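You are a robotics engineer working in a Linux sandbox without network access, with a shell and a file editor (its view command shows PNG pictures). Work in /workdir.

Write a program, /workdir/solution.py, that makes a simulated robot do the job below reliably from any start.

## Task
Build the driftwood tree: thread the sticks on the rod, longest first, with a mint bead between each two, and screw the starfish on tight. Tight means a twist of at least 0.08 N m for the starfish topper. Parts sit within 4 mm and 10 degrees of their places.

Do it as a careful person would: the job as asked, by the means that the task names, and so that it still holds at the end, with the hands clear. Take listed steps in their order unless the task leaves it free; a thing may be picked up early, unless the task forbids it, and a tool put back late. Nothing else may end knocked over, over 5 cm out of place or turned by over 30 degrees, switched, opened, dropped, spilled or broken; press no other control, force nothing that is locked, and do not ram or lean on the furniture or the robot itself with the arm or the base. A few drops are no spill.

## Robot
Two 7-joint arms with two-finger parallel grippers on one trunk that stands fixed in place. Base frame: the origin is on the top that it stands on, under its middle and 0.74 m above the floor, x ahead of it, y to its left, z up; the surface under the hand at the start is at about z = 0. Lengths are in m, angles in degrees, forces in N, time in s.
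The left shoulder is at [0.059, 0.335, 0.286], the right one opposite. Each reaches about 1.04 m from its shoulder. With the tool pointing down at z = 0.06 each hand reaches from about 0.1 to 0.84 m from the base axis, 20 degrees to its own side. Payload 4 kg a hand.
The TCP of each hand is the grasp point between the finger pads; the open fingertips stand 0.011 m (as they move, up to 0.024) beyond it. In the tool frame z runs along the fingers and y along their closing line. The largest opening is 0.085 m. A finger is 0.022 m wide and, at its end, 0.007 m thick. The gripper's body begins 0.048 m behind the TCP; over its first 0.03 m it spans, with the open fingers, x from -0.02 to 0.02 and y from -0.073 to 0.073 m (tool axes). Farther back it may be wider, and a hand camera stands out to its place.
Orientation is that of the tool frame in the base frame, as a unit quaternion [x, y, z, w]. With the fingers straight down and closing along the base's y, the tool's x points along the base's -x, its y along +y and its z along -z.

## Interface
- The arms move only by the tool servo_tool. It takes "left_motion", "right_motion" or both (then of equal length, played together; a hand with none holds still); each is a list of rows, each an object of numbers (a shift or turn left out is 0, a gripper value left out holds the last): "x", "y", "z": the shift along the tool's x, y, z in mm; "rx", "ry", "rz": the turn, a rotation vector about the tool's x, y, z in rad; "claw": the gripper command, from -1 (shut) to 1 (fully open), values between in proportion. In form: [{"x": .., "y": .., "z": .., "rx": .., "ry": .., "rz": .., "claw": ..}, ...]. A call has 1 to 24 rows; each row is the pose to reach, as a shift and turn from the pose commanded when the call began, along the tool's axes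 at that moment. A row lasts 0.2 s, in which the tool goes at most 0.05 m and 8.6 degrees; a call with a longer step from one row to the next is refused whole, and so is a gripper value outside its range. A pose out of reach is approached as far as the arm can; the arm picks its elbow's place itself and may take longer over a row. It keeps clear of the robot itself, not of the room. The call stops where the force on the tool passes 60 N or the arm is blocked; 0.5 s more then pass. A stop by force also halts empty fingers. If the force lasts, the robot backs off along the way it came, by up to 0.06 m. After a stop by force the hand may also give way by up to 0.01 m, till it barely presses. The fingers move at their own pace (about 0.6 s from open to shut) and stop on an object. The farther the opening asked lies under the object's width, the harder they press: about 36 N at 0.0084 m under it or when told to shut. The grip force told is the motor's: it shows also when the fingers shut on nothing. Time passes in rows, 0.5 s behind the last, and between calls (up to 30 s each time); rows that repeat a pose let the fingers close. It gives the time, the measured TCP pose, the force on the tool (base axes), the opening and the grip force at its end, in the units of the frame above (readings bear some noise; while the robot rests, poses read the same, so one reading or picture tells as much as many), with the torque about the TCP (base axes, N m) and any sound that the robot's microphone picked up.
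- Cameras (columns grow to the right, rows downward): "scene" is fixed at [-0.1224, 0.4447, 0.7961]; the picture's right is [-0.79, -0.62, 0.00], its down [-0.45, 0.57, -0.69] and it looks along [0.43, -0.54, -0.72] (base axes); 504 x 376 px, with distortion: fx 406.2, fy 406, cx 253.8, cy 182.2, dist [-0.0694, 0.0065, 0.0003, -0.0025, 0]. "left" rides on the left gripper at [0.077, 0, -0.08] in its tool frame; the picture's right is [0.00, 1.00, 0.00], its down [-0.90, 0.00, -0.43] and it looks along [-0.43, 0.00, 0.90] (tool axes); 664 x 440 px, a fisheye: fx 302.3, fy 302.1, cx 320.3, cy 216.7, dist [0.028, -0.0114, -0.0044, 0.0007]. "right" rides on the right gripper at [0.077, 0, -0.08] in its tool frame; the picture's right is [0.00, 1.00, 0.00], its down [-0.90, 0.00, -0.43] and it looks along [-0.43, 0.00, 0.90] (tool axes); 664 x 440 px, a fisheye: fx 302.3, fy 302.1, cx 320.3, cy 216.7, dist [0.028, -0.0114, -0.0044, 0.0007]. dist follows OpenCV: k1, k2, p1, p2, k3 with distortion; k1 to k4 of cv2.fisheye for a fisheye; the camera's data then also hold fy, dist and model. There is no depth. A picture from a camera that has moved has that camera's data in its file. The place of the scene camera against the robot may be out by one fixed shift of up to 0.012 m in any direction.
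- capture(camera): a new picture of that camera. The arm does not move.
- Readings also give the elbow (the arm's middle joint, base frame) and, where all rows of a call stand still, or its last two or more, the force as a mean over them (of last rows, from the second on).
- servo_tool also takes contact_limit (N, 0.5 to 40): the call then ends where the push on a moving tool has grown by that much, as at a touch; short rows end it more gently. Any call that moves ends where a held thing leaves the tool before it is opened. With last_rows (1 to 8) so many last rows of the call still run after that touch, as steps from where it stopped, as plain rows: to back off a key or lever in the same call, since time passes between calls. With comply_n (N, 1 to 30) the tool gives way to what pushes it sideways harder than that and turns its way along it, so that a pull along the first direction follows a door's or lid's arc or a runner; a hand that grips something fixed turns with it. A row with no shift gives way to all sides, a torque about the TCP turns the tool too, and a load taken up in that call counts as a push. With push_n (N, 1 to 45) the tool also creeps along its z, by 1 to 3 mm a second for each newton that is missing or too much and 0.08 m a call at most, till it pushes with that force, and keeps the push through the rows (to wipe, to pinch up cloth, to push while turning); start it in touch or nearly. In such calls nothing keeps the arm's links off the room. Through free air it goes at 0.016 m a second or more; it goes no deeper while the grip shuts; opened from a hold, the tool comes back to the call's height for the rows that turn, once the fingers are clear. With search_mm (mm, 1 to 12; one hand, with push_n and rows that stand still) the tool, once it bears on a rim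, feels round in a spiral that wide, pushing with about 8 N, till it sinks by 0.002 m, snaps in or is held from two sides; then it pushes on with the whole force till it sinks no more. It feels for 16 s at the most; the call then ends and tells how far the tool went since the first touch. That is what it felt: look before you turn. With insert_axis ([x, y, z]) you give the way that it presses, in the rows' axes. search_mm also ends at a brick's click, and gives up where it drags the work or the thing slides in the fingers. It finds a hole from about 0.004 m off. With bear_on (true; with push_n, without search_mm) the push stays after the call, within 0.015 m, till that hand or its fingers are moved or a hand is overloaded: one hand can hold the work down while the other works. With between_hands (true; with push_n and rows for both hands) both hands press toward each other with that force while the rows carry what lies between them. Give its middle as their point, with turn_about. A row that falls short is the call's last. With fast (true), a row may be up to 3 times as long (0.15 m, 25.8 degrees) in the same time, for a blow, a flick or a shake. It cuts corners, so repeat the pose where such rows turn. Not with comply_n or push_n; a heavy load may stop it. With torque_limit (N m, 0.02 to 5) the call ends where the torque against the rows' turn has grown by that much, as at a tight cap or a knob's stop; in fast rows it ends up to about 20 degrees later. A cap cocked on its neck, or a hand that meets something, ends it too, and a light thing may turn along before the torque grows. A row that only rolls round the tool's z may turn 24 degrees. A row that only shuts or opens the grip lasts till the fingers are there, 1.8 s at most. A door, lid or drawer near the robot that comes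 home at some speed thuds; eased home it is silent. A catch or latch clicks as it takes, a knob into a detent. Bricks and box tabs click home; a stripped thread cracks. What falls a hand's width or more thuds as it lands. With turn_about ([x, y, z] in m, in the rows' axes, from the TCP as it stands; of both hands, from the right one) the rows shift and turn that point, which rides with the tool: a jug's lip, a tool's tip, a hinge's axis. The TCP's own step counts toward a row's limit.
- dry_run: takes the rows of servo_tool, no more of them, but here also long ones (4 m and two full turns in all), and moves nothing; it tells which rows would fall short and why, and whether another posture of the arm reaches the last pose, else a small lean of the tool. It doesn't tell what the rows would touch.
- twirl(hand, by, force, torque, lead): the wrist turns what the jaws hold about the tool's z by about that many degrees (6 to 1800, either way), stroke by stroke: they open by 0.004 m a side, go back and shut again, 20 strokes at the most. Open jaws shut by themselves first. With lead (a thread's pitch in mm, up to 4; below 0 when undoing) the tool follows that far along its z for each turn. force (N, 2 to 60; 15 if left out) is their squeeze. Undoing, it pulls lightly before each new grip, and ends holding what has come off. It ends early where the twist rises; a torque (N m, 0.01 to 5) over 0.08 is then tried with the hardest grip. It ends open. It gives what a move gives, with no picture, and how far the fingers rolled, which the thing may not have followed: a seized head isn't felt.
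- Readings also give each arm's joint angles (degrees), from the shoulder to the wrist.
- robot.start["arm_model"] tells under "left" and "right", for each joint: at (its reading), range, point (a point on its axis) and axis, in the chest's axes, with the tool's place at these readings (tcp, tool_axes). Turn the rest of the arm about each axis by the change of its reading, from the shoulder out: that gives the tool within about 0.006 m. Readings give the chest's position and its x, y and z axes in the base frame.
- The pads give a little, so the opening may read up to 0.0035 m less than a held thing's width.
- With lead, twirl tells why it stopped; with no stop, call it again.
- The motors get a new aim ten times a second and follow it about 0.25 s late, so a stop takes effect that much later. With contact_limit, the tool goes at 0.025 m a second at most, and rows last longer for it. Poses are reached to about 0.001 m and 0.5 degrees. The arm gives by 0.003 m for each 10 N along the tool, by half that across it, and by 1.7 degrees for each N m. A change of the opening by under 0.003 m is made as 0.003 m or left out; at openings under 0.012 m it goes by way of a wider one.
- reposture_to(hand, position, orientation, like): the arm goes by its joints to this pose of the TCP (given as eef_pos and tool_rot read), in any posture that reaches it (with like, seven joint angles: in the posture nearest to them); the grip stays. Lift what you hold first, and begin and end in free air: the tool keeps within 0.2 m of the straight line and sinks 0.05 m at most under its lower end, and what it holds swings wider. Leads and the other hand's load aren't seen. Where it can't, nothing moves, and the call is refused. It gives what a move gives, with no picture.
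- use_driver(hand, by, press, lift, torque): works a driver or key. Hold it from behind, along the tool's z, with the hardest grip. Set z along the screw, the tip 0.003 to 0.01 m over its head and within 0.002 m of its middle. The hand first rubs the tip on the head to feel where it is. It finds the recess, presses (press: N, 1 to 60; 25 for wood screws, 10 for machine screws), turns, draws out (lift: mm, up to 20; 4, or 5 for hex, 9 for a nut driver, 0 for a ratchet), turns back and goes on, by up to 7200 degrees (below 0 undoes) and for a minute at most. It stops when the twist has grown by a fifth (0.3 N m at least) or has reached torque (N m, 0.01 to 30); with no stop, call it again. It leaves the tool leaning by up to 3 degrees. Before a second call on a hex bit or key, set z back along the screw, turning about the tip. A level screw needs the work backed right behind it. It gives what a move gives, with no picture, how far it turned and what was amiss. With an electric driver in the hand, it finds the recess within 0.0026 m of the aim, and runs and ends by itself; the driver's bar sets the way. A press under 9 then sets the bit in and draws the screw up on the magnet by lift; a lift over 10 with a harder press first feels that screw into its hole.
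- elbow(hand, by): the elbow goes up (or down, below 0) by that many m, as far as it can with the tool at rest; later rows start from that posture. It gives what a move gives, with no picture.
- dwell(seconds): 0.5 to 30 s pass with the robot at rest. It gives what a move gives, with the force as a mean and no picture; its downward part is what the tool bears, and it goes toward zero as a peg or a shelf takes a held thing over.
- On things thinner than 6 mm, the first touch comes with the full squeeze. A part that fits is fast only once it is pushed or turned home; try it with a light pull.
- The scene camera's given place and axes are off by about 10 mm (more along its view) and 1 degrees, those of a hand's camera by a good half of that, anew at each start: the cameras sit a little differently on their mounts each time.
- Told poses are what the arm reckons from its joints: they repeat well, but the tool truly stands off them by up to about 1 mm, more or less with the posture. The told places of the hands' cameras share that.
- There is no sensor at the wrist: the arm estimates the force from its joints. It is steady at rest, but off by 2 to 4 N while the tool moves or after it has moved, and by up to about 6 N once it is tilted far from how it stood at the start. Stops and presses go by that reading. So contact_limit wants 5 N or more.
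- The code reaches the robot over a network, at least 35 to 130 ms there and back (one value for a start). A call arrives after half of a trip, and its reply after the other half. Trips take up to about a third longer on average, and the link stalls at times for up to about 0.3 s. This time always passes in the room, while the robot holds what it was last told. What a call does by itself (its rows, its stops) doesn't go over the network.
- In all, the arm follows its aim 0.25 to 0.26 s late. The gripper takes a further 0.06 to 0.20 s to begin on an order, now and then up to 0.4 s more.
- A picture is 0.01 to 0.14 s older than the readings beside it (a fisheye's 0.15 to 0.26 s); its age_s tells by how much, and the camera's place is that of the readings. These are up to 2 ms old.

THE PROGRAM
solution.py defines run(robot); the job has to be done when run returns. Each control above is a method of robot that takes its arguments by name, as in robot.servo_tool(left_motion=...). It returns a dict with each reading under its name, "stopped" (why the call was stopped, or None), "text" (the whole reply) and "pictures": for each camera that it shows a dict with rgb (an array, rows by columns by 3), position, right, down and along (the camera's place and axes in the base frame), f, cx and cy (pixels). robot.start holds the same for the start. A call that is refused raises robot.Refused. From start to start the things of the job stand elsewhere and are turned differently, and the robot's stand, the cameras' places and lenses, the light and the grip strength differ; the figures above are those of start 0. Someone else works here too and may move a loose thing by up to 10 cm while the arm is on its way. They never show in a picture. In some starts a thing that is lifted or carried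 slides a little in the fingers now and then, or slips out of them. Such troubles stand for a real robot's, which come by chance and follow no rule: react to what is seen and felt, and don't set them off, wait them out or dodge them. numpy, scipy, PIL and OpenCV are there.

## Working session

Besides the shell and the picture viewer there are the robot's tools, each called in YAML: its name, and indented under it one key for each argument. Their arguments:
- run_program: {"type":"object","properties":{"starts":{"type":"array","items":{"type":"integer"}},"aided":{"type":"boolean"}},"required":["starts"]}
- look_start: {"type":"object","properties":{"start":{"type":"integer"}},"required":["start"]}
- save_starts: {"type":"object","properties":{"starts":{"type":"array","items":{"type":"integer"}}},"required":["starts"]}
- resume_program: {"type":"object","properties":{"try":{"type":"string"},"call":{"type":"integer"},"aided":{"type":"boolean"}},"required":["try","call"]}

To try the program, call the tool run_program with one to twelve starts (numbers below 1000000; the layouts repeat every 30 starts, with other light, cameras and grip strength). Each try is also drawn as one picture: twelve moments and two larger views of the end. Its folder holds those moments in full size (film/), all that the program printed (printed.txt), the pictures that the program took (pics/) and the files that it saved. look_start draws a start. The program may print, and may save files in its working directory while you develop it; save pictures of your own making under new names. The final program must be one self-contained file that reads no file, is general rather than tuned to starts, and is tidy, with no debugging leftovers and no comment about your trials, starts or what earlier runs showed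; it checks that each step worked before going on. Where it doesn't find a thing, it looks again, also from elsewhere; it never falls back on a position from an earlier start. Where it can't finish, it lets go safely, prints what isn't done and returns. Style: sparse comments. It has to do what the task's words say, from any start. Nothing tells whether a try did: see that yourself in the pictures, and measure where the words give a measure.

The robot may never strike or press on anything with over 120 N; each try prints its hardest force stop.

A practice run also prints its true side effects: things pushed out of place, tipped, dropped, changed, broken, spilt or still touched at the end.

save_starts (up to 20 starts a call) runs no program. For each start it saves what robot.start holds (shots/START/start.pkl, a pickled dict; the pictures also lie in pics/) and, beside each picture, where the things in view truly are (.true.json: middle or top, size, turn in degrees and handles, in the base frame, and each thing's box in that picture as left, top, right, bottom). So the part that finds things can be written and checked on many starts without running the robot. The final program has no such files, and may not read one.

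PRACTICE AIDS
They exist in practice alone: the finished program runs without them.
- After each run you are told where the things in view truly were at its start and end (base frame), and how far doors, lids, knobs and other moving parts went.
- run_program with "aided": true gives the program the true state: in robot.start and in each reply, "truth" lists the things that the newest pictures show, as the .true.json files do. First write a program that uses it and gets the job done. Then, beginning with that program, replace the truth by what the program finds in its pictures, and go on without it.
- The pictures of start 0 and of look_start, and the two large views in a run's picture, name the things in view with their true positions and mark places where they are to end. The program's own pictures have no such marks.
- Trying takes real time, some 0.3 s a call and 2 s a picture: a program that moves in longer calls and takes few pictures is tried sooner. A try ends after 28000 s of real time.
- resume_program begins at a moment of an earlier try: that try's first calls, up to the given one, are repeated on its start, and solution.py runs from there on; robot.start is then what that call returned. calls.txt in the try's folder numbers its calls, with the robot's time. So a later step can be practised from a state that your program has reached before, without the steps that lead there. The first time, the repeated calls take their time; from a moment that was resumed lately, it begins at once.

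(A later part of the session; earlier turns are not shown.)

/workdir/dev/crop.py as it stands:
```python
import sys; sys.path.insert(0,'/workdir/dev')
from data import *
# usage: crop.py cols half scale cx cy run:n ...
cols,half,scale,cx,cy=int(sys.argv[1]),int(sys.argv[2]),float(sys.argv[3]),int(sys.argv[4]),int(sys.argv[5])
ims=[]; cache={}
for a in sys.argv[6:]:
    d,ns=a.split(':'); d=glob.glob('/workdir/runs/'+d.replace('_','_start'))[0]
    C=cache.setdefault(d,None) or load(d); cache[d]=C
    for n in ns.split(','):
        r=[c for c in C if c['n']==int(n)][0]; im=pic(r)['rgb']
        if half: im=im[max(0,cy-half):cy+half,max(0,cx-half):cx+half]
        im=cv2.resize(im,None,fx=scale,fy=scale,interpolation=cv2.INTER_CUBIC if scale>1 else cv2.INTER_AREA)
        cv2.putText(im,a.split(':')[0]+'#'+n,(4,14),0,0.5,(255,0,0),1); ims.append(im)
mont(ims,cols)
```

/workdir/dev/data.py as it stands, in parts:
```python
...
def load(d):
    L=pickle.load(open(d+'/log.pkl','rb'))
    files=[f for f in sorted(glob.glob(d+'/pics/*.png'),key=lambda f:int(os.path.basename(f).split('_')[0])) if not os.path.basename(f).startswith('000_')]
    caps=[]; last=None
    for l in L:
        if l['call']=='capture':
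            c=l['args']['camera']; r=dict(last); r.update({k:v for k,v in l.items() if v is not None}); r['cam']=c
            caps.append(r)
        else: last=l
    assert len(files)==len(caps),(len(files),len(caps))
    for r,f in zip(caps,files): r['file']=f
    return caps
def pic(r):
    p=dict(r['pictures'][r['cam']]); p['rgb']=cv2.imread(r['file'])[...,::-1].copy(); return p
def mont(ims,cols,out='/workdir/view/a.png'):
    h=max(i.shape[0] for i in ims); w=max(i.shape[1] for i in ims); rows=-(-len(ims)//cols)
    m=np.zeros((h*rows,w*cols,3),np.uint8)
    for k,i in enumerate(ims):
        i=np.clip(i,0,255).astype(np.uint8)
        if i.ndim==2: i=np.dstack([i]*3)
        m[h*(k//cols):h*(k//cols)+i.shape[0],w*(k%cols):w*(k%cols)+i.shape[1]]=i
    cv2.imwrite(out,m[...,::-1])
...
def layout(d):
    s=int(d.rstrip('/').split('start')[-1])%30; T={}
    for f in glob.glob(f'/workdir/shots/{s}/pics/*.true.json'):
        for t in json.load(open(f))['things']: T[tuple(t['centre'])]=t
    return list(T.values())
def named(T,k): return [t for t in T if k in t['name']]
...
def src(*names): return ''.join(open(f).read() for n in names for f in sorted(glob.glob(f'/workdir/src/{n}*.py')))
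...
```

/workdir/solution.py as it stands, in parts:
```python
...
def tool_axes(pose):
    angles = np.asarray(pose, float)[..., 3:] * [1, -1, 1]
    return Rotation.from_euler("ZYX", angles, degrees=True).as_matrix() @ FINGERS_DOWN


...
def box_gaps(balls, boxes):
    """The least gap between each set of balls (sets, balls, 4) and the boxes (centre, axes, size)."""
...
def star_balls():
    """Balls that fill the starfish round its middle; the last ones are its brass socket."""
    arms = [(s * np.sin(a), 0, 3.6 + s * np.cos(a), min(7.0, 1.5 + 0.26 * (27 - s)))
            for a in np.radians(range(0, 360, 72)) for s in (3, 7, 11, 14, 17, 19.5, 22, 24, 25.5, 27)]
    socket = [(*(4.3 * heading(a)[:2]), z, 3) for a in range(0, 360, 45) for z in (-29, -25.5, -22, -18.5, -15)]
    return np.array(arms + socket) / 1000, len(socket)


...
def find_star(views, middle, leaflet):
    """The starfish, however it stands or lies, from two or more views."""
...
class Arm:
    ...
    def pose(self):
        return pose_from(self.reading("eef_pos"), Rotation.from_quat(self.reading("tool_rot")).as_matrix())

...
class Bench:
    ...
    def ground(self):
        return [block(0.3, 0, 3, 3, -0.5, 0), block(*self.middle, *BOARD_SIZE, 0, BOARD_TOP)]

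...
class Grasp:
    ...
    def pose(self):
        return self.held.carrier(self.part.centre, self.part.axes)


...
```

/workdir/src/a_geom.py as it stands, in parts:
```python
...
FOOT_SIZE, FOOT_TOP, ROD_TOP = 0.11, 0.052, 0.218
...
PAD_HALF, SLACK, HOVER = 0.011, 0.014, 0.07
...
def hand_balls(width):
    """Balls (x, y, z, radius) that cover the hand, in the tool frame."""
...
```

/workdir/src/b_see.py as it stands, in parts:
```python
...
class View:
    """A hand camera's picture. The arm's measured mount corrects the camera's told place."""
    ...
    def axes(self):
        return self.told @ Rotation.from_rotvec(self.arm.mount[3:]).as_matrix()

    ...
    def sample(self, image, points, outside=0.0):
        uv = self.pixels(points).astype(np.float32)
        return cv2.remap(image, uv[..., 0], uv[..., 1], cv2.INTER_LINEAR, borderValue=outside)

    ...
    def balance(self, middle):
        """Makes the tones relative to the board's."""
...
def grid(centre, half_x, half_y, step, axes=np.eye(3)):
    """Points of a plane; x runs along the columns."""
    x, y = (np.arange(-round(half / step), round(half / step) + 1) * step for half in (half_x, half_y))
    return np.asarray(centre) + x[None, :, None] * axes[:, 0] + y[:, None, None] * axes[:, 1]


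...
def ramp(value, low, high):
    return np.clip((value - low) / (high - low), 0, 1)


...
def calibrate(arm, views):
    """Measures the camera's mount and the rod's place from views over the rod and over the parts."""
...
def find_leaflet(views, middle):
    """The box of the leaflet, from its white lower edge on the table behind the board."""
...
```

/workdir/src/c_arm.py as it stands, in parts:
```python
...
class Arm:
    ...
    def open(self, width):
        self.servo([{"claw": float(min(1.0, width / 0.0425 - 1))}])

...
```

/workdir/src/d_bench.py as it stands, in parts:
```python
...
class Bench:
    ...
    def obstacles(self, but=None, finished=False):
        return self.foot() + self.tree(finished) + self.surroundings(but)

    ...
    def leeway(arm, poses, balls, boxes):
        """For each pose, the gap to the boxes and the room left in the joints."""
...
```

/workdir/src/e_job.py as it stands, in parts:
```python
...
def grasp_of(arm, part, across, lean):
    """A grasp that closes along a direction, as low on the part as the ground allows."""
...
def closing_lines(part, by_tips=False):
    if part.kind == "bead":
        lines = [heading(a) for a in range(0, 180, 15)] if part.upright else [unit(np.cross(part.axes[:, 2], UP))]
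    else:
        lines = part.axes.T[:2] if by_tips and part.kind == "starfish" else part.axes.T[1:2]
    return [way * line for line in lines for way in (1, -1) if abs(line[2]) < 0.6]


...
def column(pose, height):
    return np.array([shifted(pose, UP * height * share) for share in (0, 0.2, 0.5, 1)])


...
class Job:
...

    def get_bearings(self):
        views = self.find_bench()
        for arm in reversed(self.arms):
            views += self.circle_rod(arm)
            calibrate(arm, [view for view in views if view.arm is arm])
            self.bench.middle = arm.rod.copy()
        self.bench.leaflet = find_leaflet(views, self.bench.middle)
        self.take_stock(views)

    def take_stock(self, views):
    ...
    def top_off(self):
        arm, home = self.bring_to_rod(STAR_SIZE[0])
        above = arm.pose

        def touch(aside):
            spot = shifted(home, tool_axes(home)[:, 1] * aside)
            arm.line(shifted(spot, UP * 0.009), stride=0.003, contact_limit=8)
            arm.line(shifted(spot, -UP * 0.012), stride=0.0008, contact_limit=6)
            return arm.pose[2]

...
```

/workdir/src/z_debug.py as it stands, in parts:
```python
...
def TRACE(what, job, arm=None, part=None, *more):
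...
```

```bash
cd /workdir && sed -i 's/self.bring_to_rod(STAR_SIZE\[0\])/self.bring_to_rod()/' src/e_job.py && cd dev && cat > off.py <<'E'
from data import *
exec(src("a","b","c","d","e")); TRACE=lambda *a: None
def job_of(d):
    d=glob.glob('/workdir/runs/'+d.replace('_','_start'))[0]
    C=load(d); L=pickle.load(open(d+'/log.pkl','rb'))
    class R: start=L[0]
    job=Job(R); b=job.bench; arms={a.name:a for a in job.arms}; V={}
    T=layout(d); b.middle=np.array(named(T,'foot')[0]['centre'][:2])
    for r in C:
        job.link.state=r; V[r['n']]=View(pic(r),arms[r['cam']]).balance(b.middle); V[r['n']].rec=r
    first=[v for v in V.values() if 'get_bearings' in v.rec['where']]
    for a in reversed(job.arms): calibrate(a,[v for v in first if v.arm is a]); b.middle=a.rod.copy()
    b.leaflet=find_leaflet(first,b.middle)
    return job,V,first,L
E
cat > p5.py <<'E'
from off import *
job,V,first,L=job_of('018_78'); b=job.bench; job.take_stock(first)
p=b.loose[0]; print(p,b.leaflet[0]*1000,b.leaflet[1])
names=['slate','skirt','rod']+['p']*11+['peg','leaf','wx','wy','post','base','shl','shr']
for c in closing_lines(p,True):
  for lean in (-20,-10,0,10):
    g=grasp_of(job.arms[1],p,c,lean); o=[]
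    for n,bx in zip(names,b.obstacles(p)):
        gaps,rooms=b.leeway(g.arm,column(g.pose,.07),hand_balls(g.width+SLACK),[bx])
        if gaps.min()<0.004: o.append('%s %.1f'%(n,gaps.min()*1000))
    print(np.round(g.pose*[1e3,1e3,1e3,1,1,1]),g.width,o,rooms.min(),np.degrees(np.arccos(-g.held.axes[2,2])))
E
python3 p5.py; python3 crop.py 2 0 0.8 0 0 018_61:47,51
```

```text
Part(kind='starfish', centre=array([0.42, 0.07, 0.04]), axes=array([[ 0.27, -0.47,  0.84],
       [ 0.86,  0.5 ,  0.  ],
       [-0.42,  0.72,  0.54]]), size=(0.054, 0.016, 0.064), sure=True) [518.2   30.12 124.57] [[ 0.89 -0.    0.45]
 [ 0.    1.    0.  ]
 [-0.45  0.    0.89]]
[438.  80.  58. -26. -18. -27.] 0.054 ['leaf -44.3'] -14.584841668685627 33.16819899967886
[436.  80.  57. -22.  -9. -25.] 0.054 ['leaf -26.1'] -2.5489334552770515 43.16819899967883
[434.  80.  55. -17.  -0. -25.] 0.054 ['leaf -8.3'] 7.00432502557603 53.16819899967883
[433.  81.  57. -13.   9. -25.] 0.054 ['leaf -7.6'] 14.615260900429526 63.168198999678836
[431.  82.  58. 171. -18.  27.] 0.054 ['leaf -6.5'] 21.65749662333191 73.16819899967885
[433.  81.  57. 167.  -9.  25.] 0.054 ['leaf -21.3'] 14.615260900429533 63.16819899967887
[434.  80.  55. 163.  -0.  25.] 0.054 ['leaf -37.1'] 7.00432502557603 53.16819899967883
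[436.  80.  57. 158.   9.  25.] 0.054 ['leaf -44.7'] -2.5489334552770515 43.16819899967882
```

View /workdir/view/a.png

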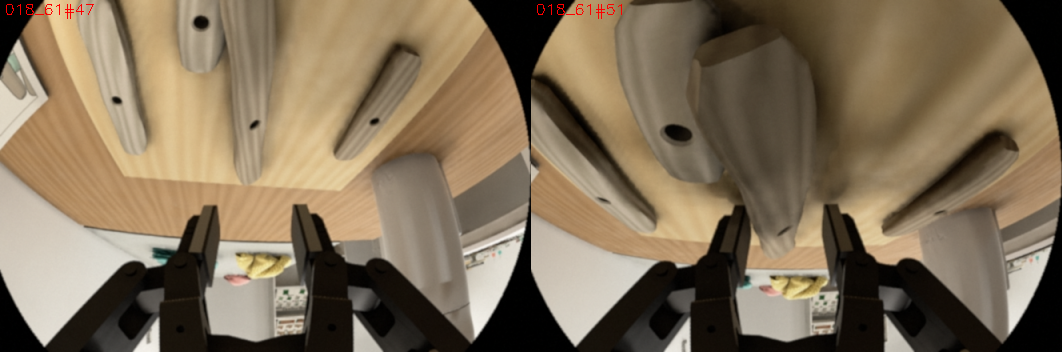

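```bash
cd /workdir/dev && cat > p5.py <<'E'
from off import *
np.set_printoptions(precision=1)
job,V,first,L=job_of('018_78'); b=job.bench; job.take_stock(first)
p=b.loose[0]; print(p.centre*1000, 'leaflet foot',(b.leaflet[0]-b.leaflet[1]@[0.02,0,0.15])*1000)
q=find_star(list(V.values()),b.middle,b.leaflet); print(q.centre*1000,Rotation.from_matrix(q.axes).as_euler('ZYX',degrees=True))
sb=star_balls()[0]; W=np.c_[p.centre+sb[:,:3]@p.axes.T,sb[:,3]]
print('star gaps leaflet/table/board',[box_gaps(W[None],[x])*1000 for x in [b.leaflet]+b.ground()]); print(W[9:50:10]*1000)
c=closing_lines(p,True)[0]
g=grasp_of(job.arms[1],p,c,5); H=hand_balls(g.width+SLACK); Hw=np.c_[g.pose[:3]+H[:,:3]@tool_axes(g.pose).T,H[:,3]]
gp=box_gaps(Hw[:,None],[b.leaflet]); print(np.c_[H,Hw[:,:3],gp][gp<0.003]*1000)
E
python3 p5.py; cat ../runs/014_start18/printed.txt | head -30; grep -v '^$' ../runs/014_start18/solution.py | tail -32; ls ../runs/014_start18/pics/*.png ../runs/013_start20/pics/*.png
```

```text
[422.5  74.   35.3] leaflet foot [432.3  29.8   0. ]
[426.6  75.   26.3] [74.  23.2 54.2]
star gaps leaflet/table/board [array([5.9]), array([13.]), array([1.3])]
[[448.2  74.   51.9   1.5]
 [439.5  96.2  30.8   1.5]
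 [411.5  87.6  18.6   1.5]
 [402.8  60.2  32.1   1.5]
 [425.5  51.8  52.7   1.5]]
[[ -43.     0.  -104.    25.   479.8  114.   153.3    2. ]
 [  -8.    37.5   13.1    4.   451.2  105.3   29.    -7.9]
 [   0.    37.5   13.1    4.   443.5  107.4   28.4   -1.3]
 [  -5.    41.     4.6    7.5  449.6  112.7   34.9   -7.3]
 [  -5.    41.    -6.4    7.5  450.1  117.5   44.9   -3.3]
 [  -5.    41.   -18.4    7.5  450.6  122.6   55.7    1.1]
 [   5.    41.     4.6    7.5  440.   115.4   34.2    0.9]
 [  -7.    46.   -32.4   10.   454.5  132.4   66.3   -0. ]
 [  -7.    59.   -35.4   10.   458.2  144.9   63.5   -4.6]
 [  -7.    56.7  -53.4   11.   458.4  150.7   80.7    2. ]]
        q5-=np.sign(q5)*np.pi; q6=-q6; q7-=np.sign(q7)*np.pi
    return np.degrees([-s*q1,q2,s*q3,q4,s*q5,q6,s*q7]), E
def rep(g,h,p,R,sw=0):
    q,E=ik(h,p,R,sw)
    try:
        o=g.last=g.r.reposture_to(hand=h,position=[float(x) for x in p],orientation=Rot.from_matrix(R).as_quat().tolist(),like=q.tolist())
    except g.r.Refused as e:
        print('REFUSED',p,np.round(q),e); return
    a,Q=g.pose(h)
    print('rep',h,p,'want',np.round(q),np.round(E,3),'got',np.round(o[h+'_joint angles']),o[h+'_elbow'],np.round((a-p)*1000,1),o['stopped'],'t',o['time'])
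def camto(c,R): return np.array(c)-R@np.array([0.077,0,-0.08])
def run(robot):
    np.set_printoptions(suppress=True)
    g = Rig(robot)
    T=robot.start['truth']
    bx,by,_=[t for t in T if 'foot' in t['name']][0]['centre']
    for h,s in (('left',1),('right',-1)):
        p,_=g.pose(h)
        g.move(h,[min(p[0],0.42),p[1],0.36],down(25*s))
        g.move(h,[0.33,0.22*s,0.36],down(90*s,-25))
    g.snap('left','overL'); g.snap('right','overR')
    g.move('right',[0.33,-0.33,0.36],down(-90))
    for h,s in (('left',1),('right',-1)):
        for yaw,lean,back,z in [(60,0,0,0.36),(90,31,0.04,0.32),(90,0,0.06,0.34),(150,-25,0,0.37),(200,0,0,0.34),(240,31,0.04,0.32),(240,31,0.11,0.30),(270,0,0,0.34),(270,0,0,0.45),(270,15,0.04,0.33)]:
            R=down(yaw*s,lean); a=np.radians(yaw*s)
            g.move(h,camto([bx-back*np.cos(a),by-back*np.sin(a),z],R),R); g.snap(h,'rod')
        g.move(h,[bx+0.06,by+0.2*s,0.30],down(240*s,0))
        for yaw,lean,back,z in [(240,31,0.04,0.14),(240,0,0,0.18),(150,0,0,0.2),(90,0,0,0.18),(90,0,0.003,0.18),(90,0,0,0.183),(90,0,0,0.18)]:
            R=down(yaw*s,lean); a=np.radians(yaw*s)
            g.move(h,camto([bx+0.04-back*np.cos(a),by+0.2*s-back*np.sin(a),z],R),R); g.snap(h,'parts')
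        g.move(h,[bx+0.06,by+0.25*s,0.30],down(90*s,0))
        g.move(h,[0.33,0.45 if s>0 else -0.33,0.36],down(90*s))
../runs/013_start20/pics/000_left.png
../runs/013_start20/pics/000_right.png
../runs/013_start20/pics/000_scene.png
../runs/013_start20/pics/004_right.png
../runs/013_start20/pics/006_right.png
../runs/013_start20/pics/008_right.png
../runs/013_start20/pics/010_right.png
../runs/013_start20/pics/013_right.png
../runs/013_start20/pics/015_right.png
../runs/013_start20/pics/017_right.png
../runs/013_start20/pics/019_right.png
../runs/013_start20/pics/022_right.png
../runs/013_start20/pics/024_right.png
../runs/013_start20/pics/026_right.png
../runs/013_start20/pics/028_right.png
../runs/013_start20/pics/031_right.png
../runs/013_start20/pics/033_right.png
../runs/013_start20/pics/035_right.png
../runs/013_start20/pics/037_right.png
../runs/013_start20/pics/040_right.png
../runs/013_start20/pics/042_right.png
../runs/013_start20/pics/044_right.png
../runs/013_start20/pics/046_right.png
../runs/013_start20/pics/049_right.png
../runs/014_start18/pics/000_left.png
../runs/014_start18/pics/000_right.png
../runs/014_start18/pics/000_scene.png
../runs/014_start18/pics/007_left.png
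../runs/014_start18/pics/009_right.png
../runs/014_start18/pics/014_left.png
../runs/014_start18/pics/018_left.png
../runs/014_start18/pics/021_left.png
../runs/014_start18/pics/025_left.png
../runs/014_start18/pics/028_left.png
../runs/014_start18/pics/032_left.png
../runs/014_start18/pics/035_left.png
../runs/014_start18/pics/039_left.png
../runs/014_start18/pics/042_left.png
../runs/014_start18/pics/046_left.png
../runs/014_start18/pics/051_left.png
../runs/014_start18/pics/054_left.png
../runs/014_start18/pics/058_left.png
../runs/014_start18/pics/061_left.png
../runs/014_start18/pics/065_left.png
../runs/014_start18/pics/068_left.png
../runs/014_start18/pics/072_left.png
../runs/014_start18/pics/078_right.png
../runs/014_start18/pics/081_right.png
../runs/014_start18/pics/085_right.png
../runs/014_start18/pics/088_right.png
../runs/014_start18/pics/092_right.png
../runs/014_start18/pics/095_right.png
../runs/014_start18/pics/099_right.png
../runs/014_start18/pics/102_right.png
../runs/014_start18/pics/106_right.png
../runs/014_start18/pics/109_right.png
../runs/014_start18/pics/114_right.png
../runs/014_start18/pics/118_right.png
../runs/014_start18/pics/121_right.png
../runs/014_start18/pics/125_right.png
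../runs/014_start18/pics/128_right.png
../runs/014_start18/pics/131_right.png
../runs/014_start18/pics/135_right.png
```

```bash
cd /workdir/dev && cat > t8.py <<'E'
from off import *
ims=[]
for d in ('018_61','018_69','018_75','017_63','017_64','017_66'):
    job,V,first,L=job_of(d); b=job.bench; job.take_stock(first); m=b.middle
    for v in (first[0],first[1]):
        def T(P):
            P=P.reshape(1,-1,3); t=v.sample(v.tones,P)[0][v.sample(v.unhidden,P)[0]>0.99]
            return ' '.join('%5.2f..%5.2f'%tuple(np.percentile(t[:,k],(5,95))) for k in range(3))
        st=np.concatenate([grid(p.top,p.size[0]/2-0.008,0.006,0.002,p.axes).reshape(-1,3) for p in b.loose if p.kind=='stick'])
        print(d,v.arm.name[0],'stick',T(st),'| slate',T(grid([*m,FOOT_TOP],.045,.045,.003)),'| table',T(grid([m[0]-.16,m[1],0],.015,.2,.003)))
    v=first[0]; t=v.tones
    w=ramp(t[...,2],0.03,0.09)*ramp(t[...,2],0.32,0.24)*ramp(t[...,0],0.1,0)*ramp(t[...,1],-0.16,-0.1)*ramp(t[...,1],0.08,0.03)
    if len(ims)<6: ims+= [v.picture['rgb'][20:400,130:510],255*w[20:400,130:510]]
mont([ims[i] for i in (0,2,4,1,3,5)],3)
E
python3 t8.py
```

```text
018_61 l stick -0.33.. 0.05 -0.08..-0.01  0.08.. 0.17 | slate -0.65..-0.49 -0.17..-0.15  0.28.. 0.30 | table -0.37..-0.20  0.09.. 0.12 -0.11..-0.04
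018_61 r stick -0.40.. 0.07 -0.07..-0.00  0.07.. 0.16 | slate -0.59..-0.43 -0.17..-0.14  0.27.. 0.30 | table -0.32..-0.15  0.08.. 0.12 -0.09..-0.03
018_69 l stick -0.32.. 0.07 -0.07..-0.01  0.08.. 0.17 | slate -0.68..-0.50 -0.18..-0.15  0.27.. 0.30 | table -0.39..-0.22  0.09.. 0.12 -0.11..-0.04
018_69 r stick -0.47.. 0.10 -0.07..-0.01  0.07.. 0.16 | slate -0.59..-0.43 -0.18..-0.15  0.27.. 0.30 | table -0.31..-0.14  0.08.. 0.11 -0.08..-0.02
018_75 l stick -0.40.. 0.11 -0.08..-0.01  0.08.. 0.17 | slate -0.69..-0.49 -0.19..-0.17  0.30.. 0.32 | table -0.45..-0.23  0.09.. 0.12 -0.10..-0.04
018_75 r stick -0.43.. 0.02 -0.07..-0.00  0.07.. 0.15 | slate -0.64..-0.45 -0.18..-0.16  0.28.. 0.30 | table -0.41..-0.19  0.09.. 0.12 -0.10..-0.03
017_63 l stick -0.29.. 0.05 -0.06.. 0.01  0.07.. 0.15 | slate -0.62..-0.43 -0.14..-0.12  0.25.. 0.27 | table -0.35..-0.22  0.10.. 0.14 -0.11..-0.04
017_63 r stick -0.50.. 0.08 -0.07.. 0.00  0.06.. 0.16 | slate -0.60..-0.42 -0.17..-0.14  0.27.. 0.30 | table -0.37..-0.19  0.08.. 0.12 -0.09.. 0.01
017_64 l stick -0.37.. 0.08 -0.08..-0.01  0.08.. 0.17 | slate -0.64..-0.47 -0.17..-0.15  0.28.. 0.30 | table -0.35..-0.18  0.09.. 0.12 -0.10..-0.04
017_64 r stick -0.48.. 0.07 -0.07..-0.00  0.07.. 0.16 | slate -0.58..-0.44 -0.17..-0.15  0.28.. 0.30 | table -0.34..-0.16  0.09.. 0.12 -0.10..-0.03
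017_66 l stick -0.32.. 0.09 -0.07..-0.01  0.08.. 0.18 | slate -0.64..-0.46 -0.17..-0.14  0.27.. 0.30 | table -0.37..-0.17  0.09.. 0.12 -0.11..-0.04
017_66 r stick -0.38.. 0.09 -0.07..-0.00  0.07.. 0.17 | slate -0.57..-0.43 -0.16..-0.14  0.27.. 0.29 | table -0.35..-0.14  0.08.. 0.12 -0.10..-0.03
```

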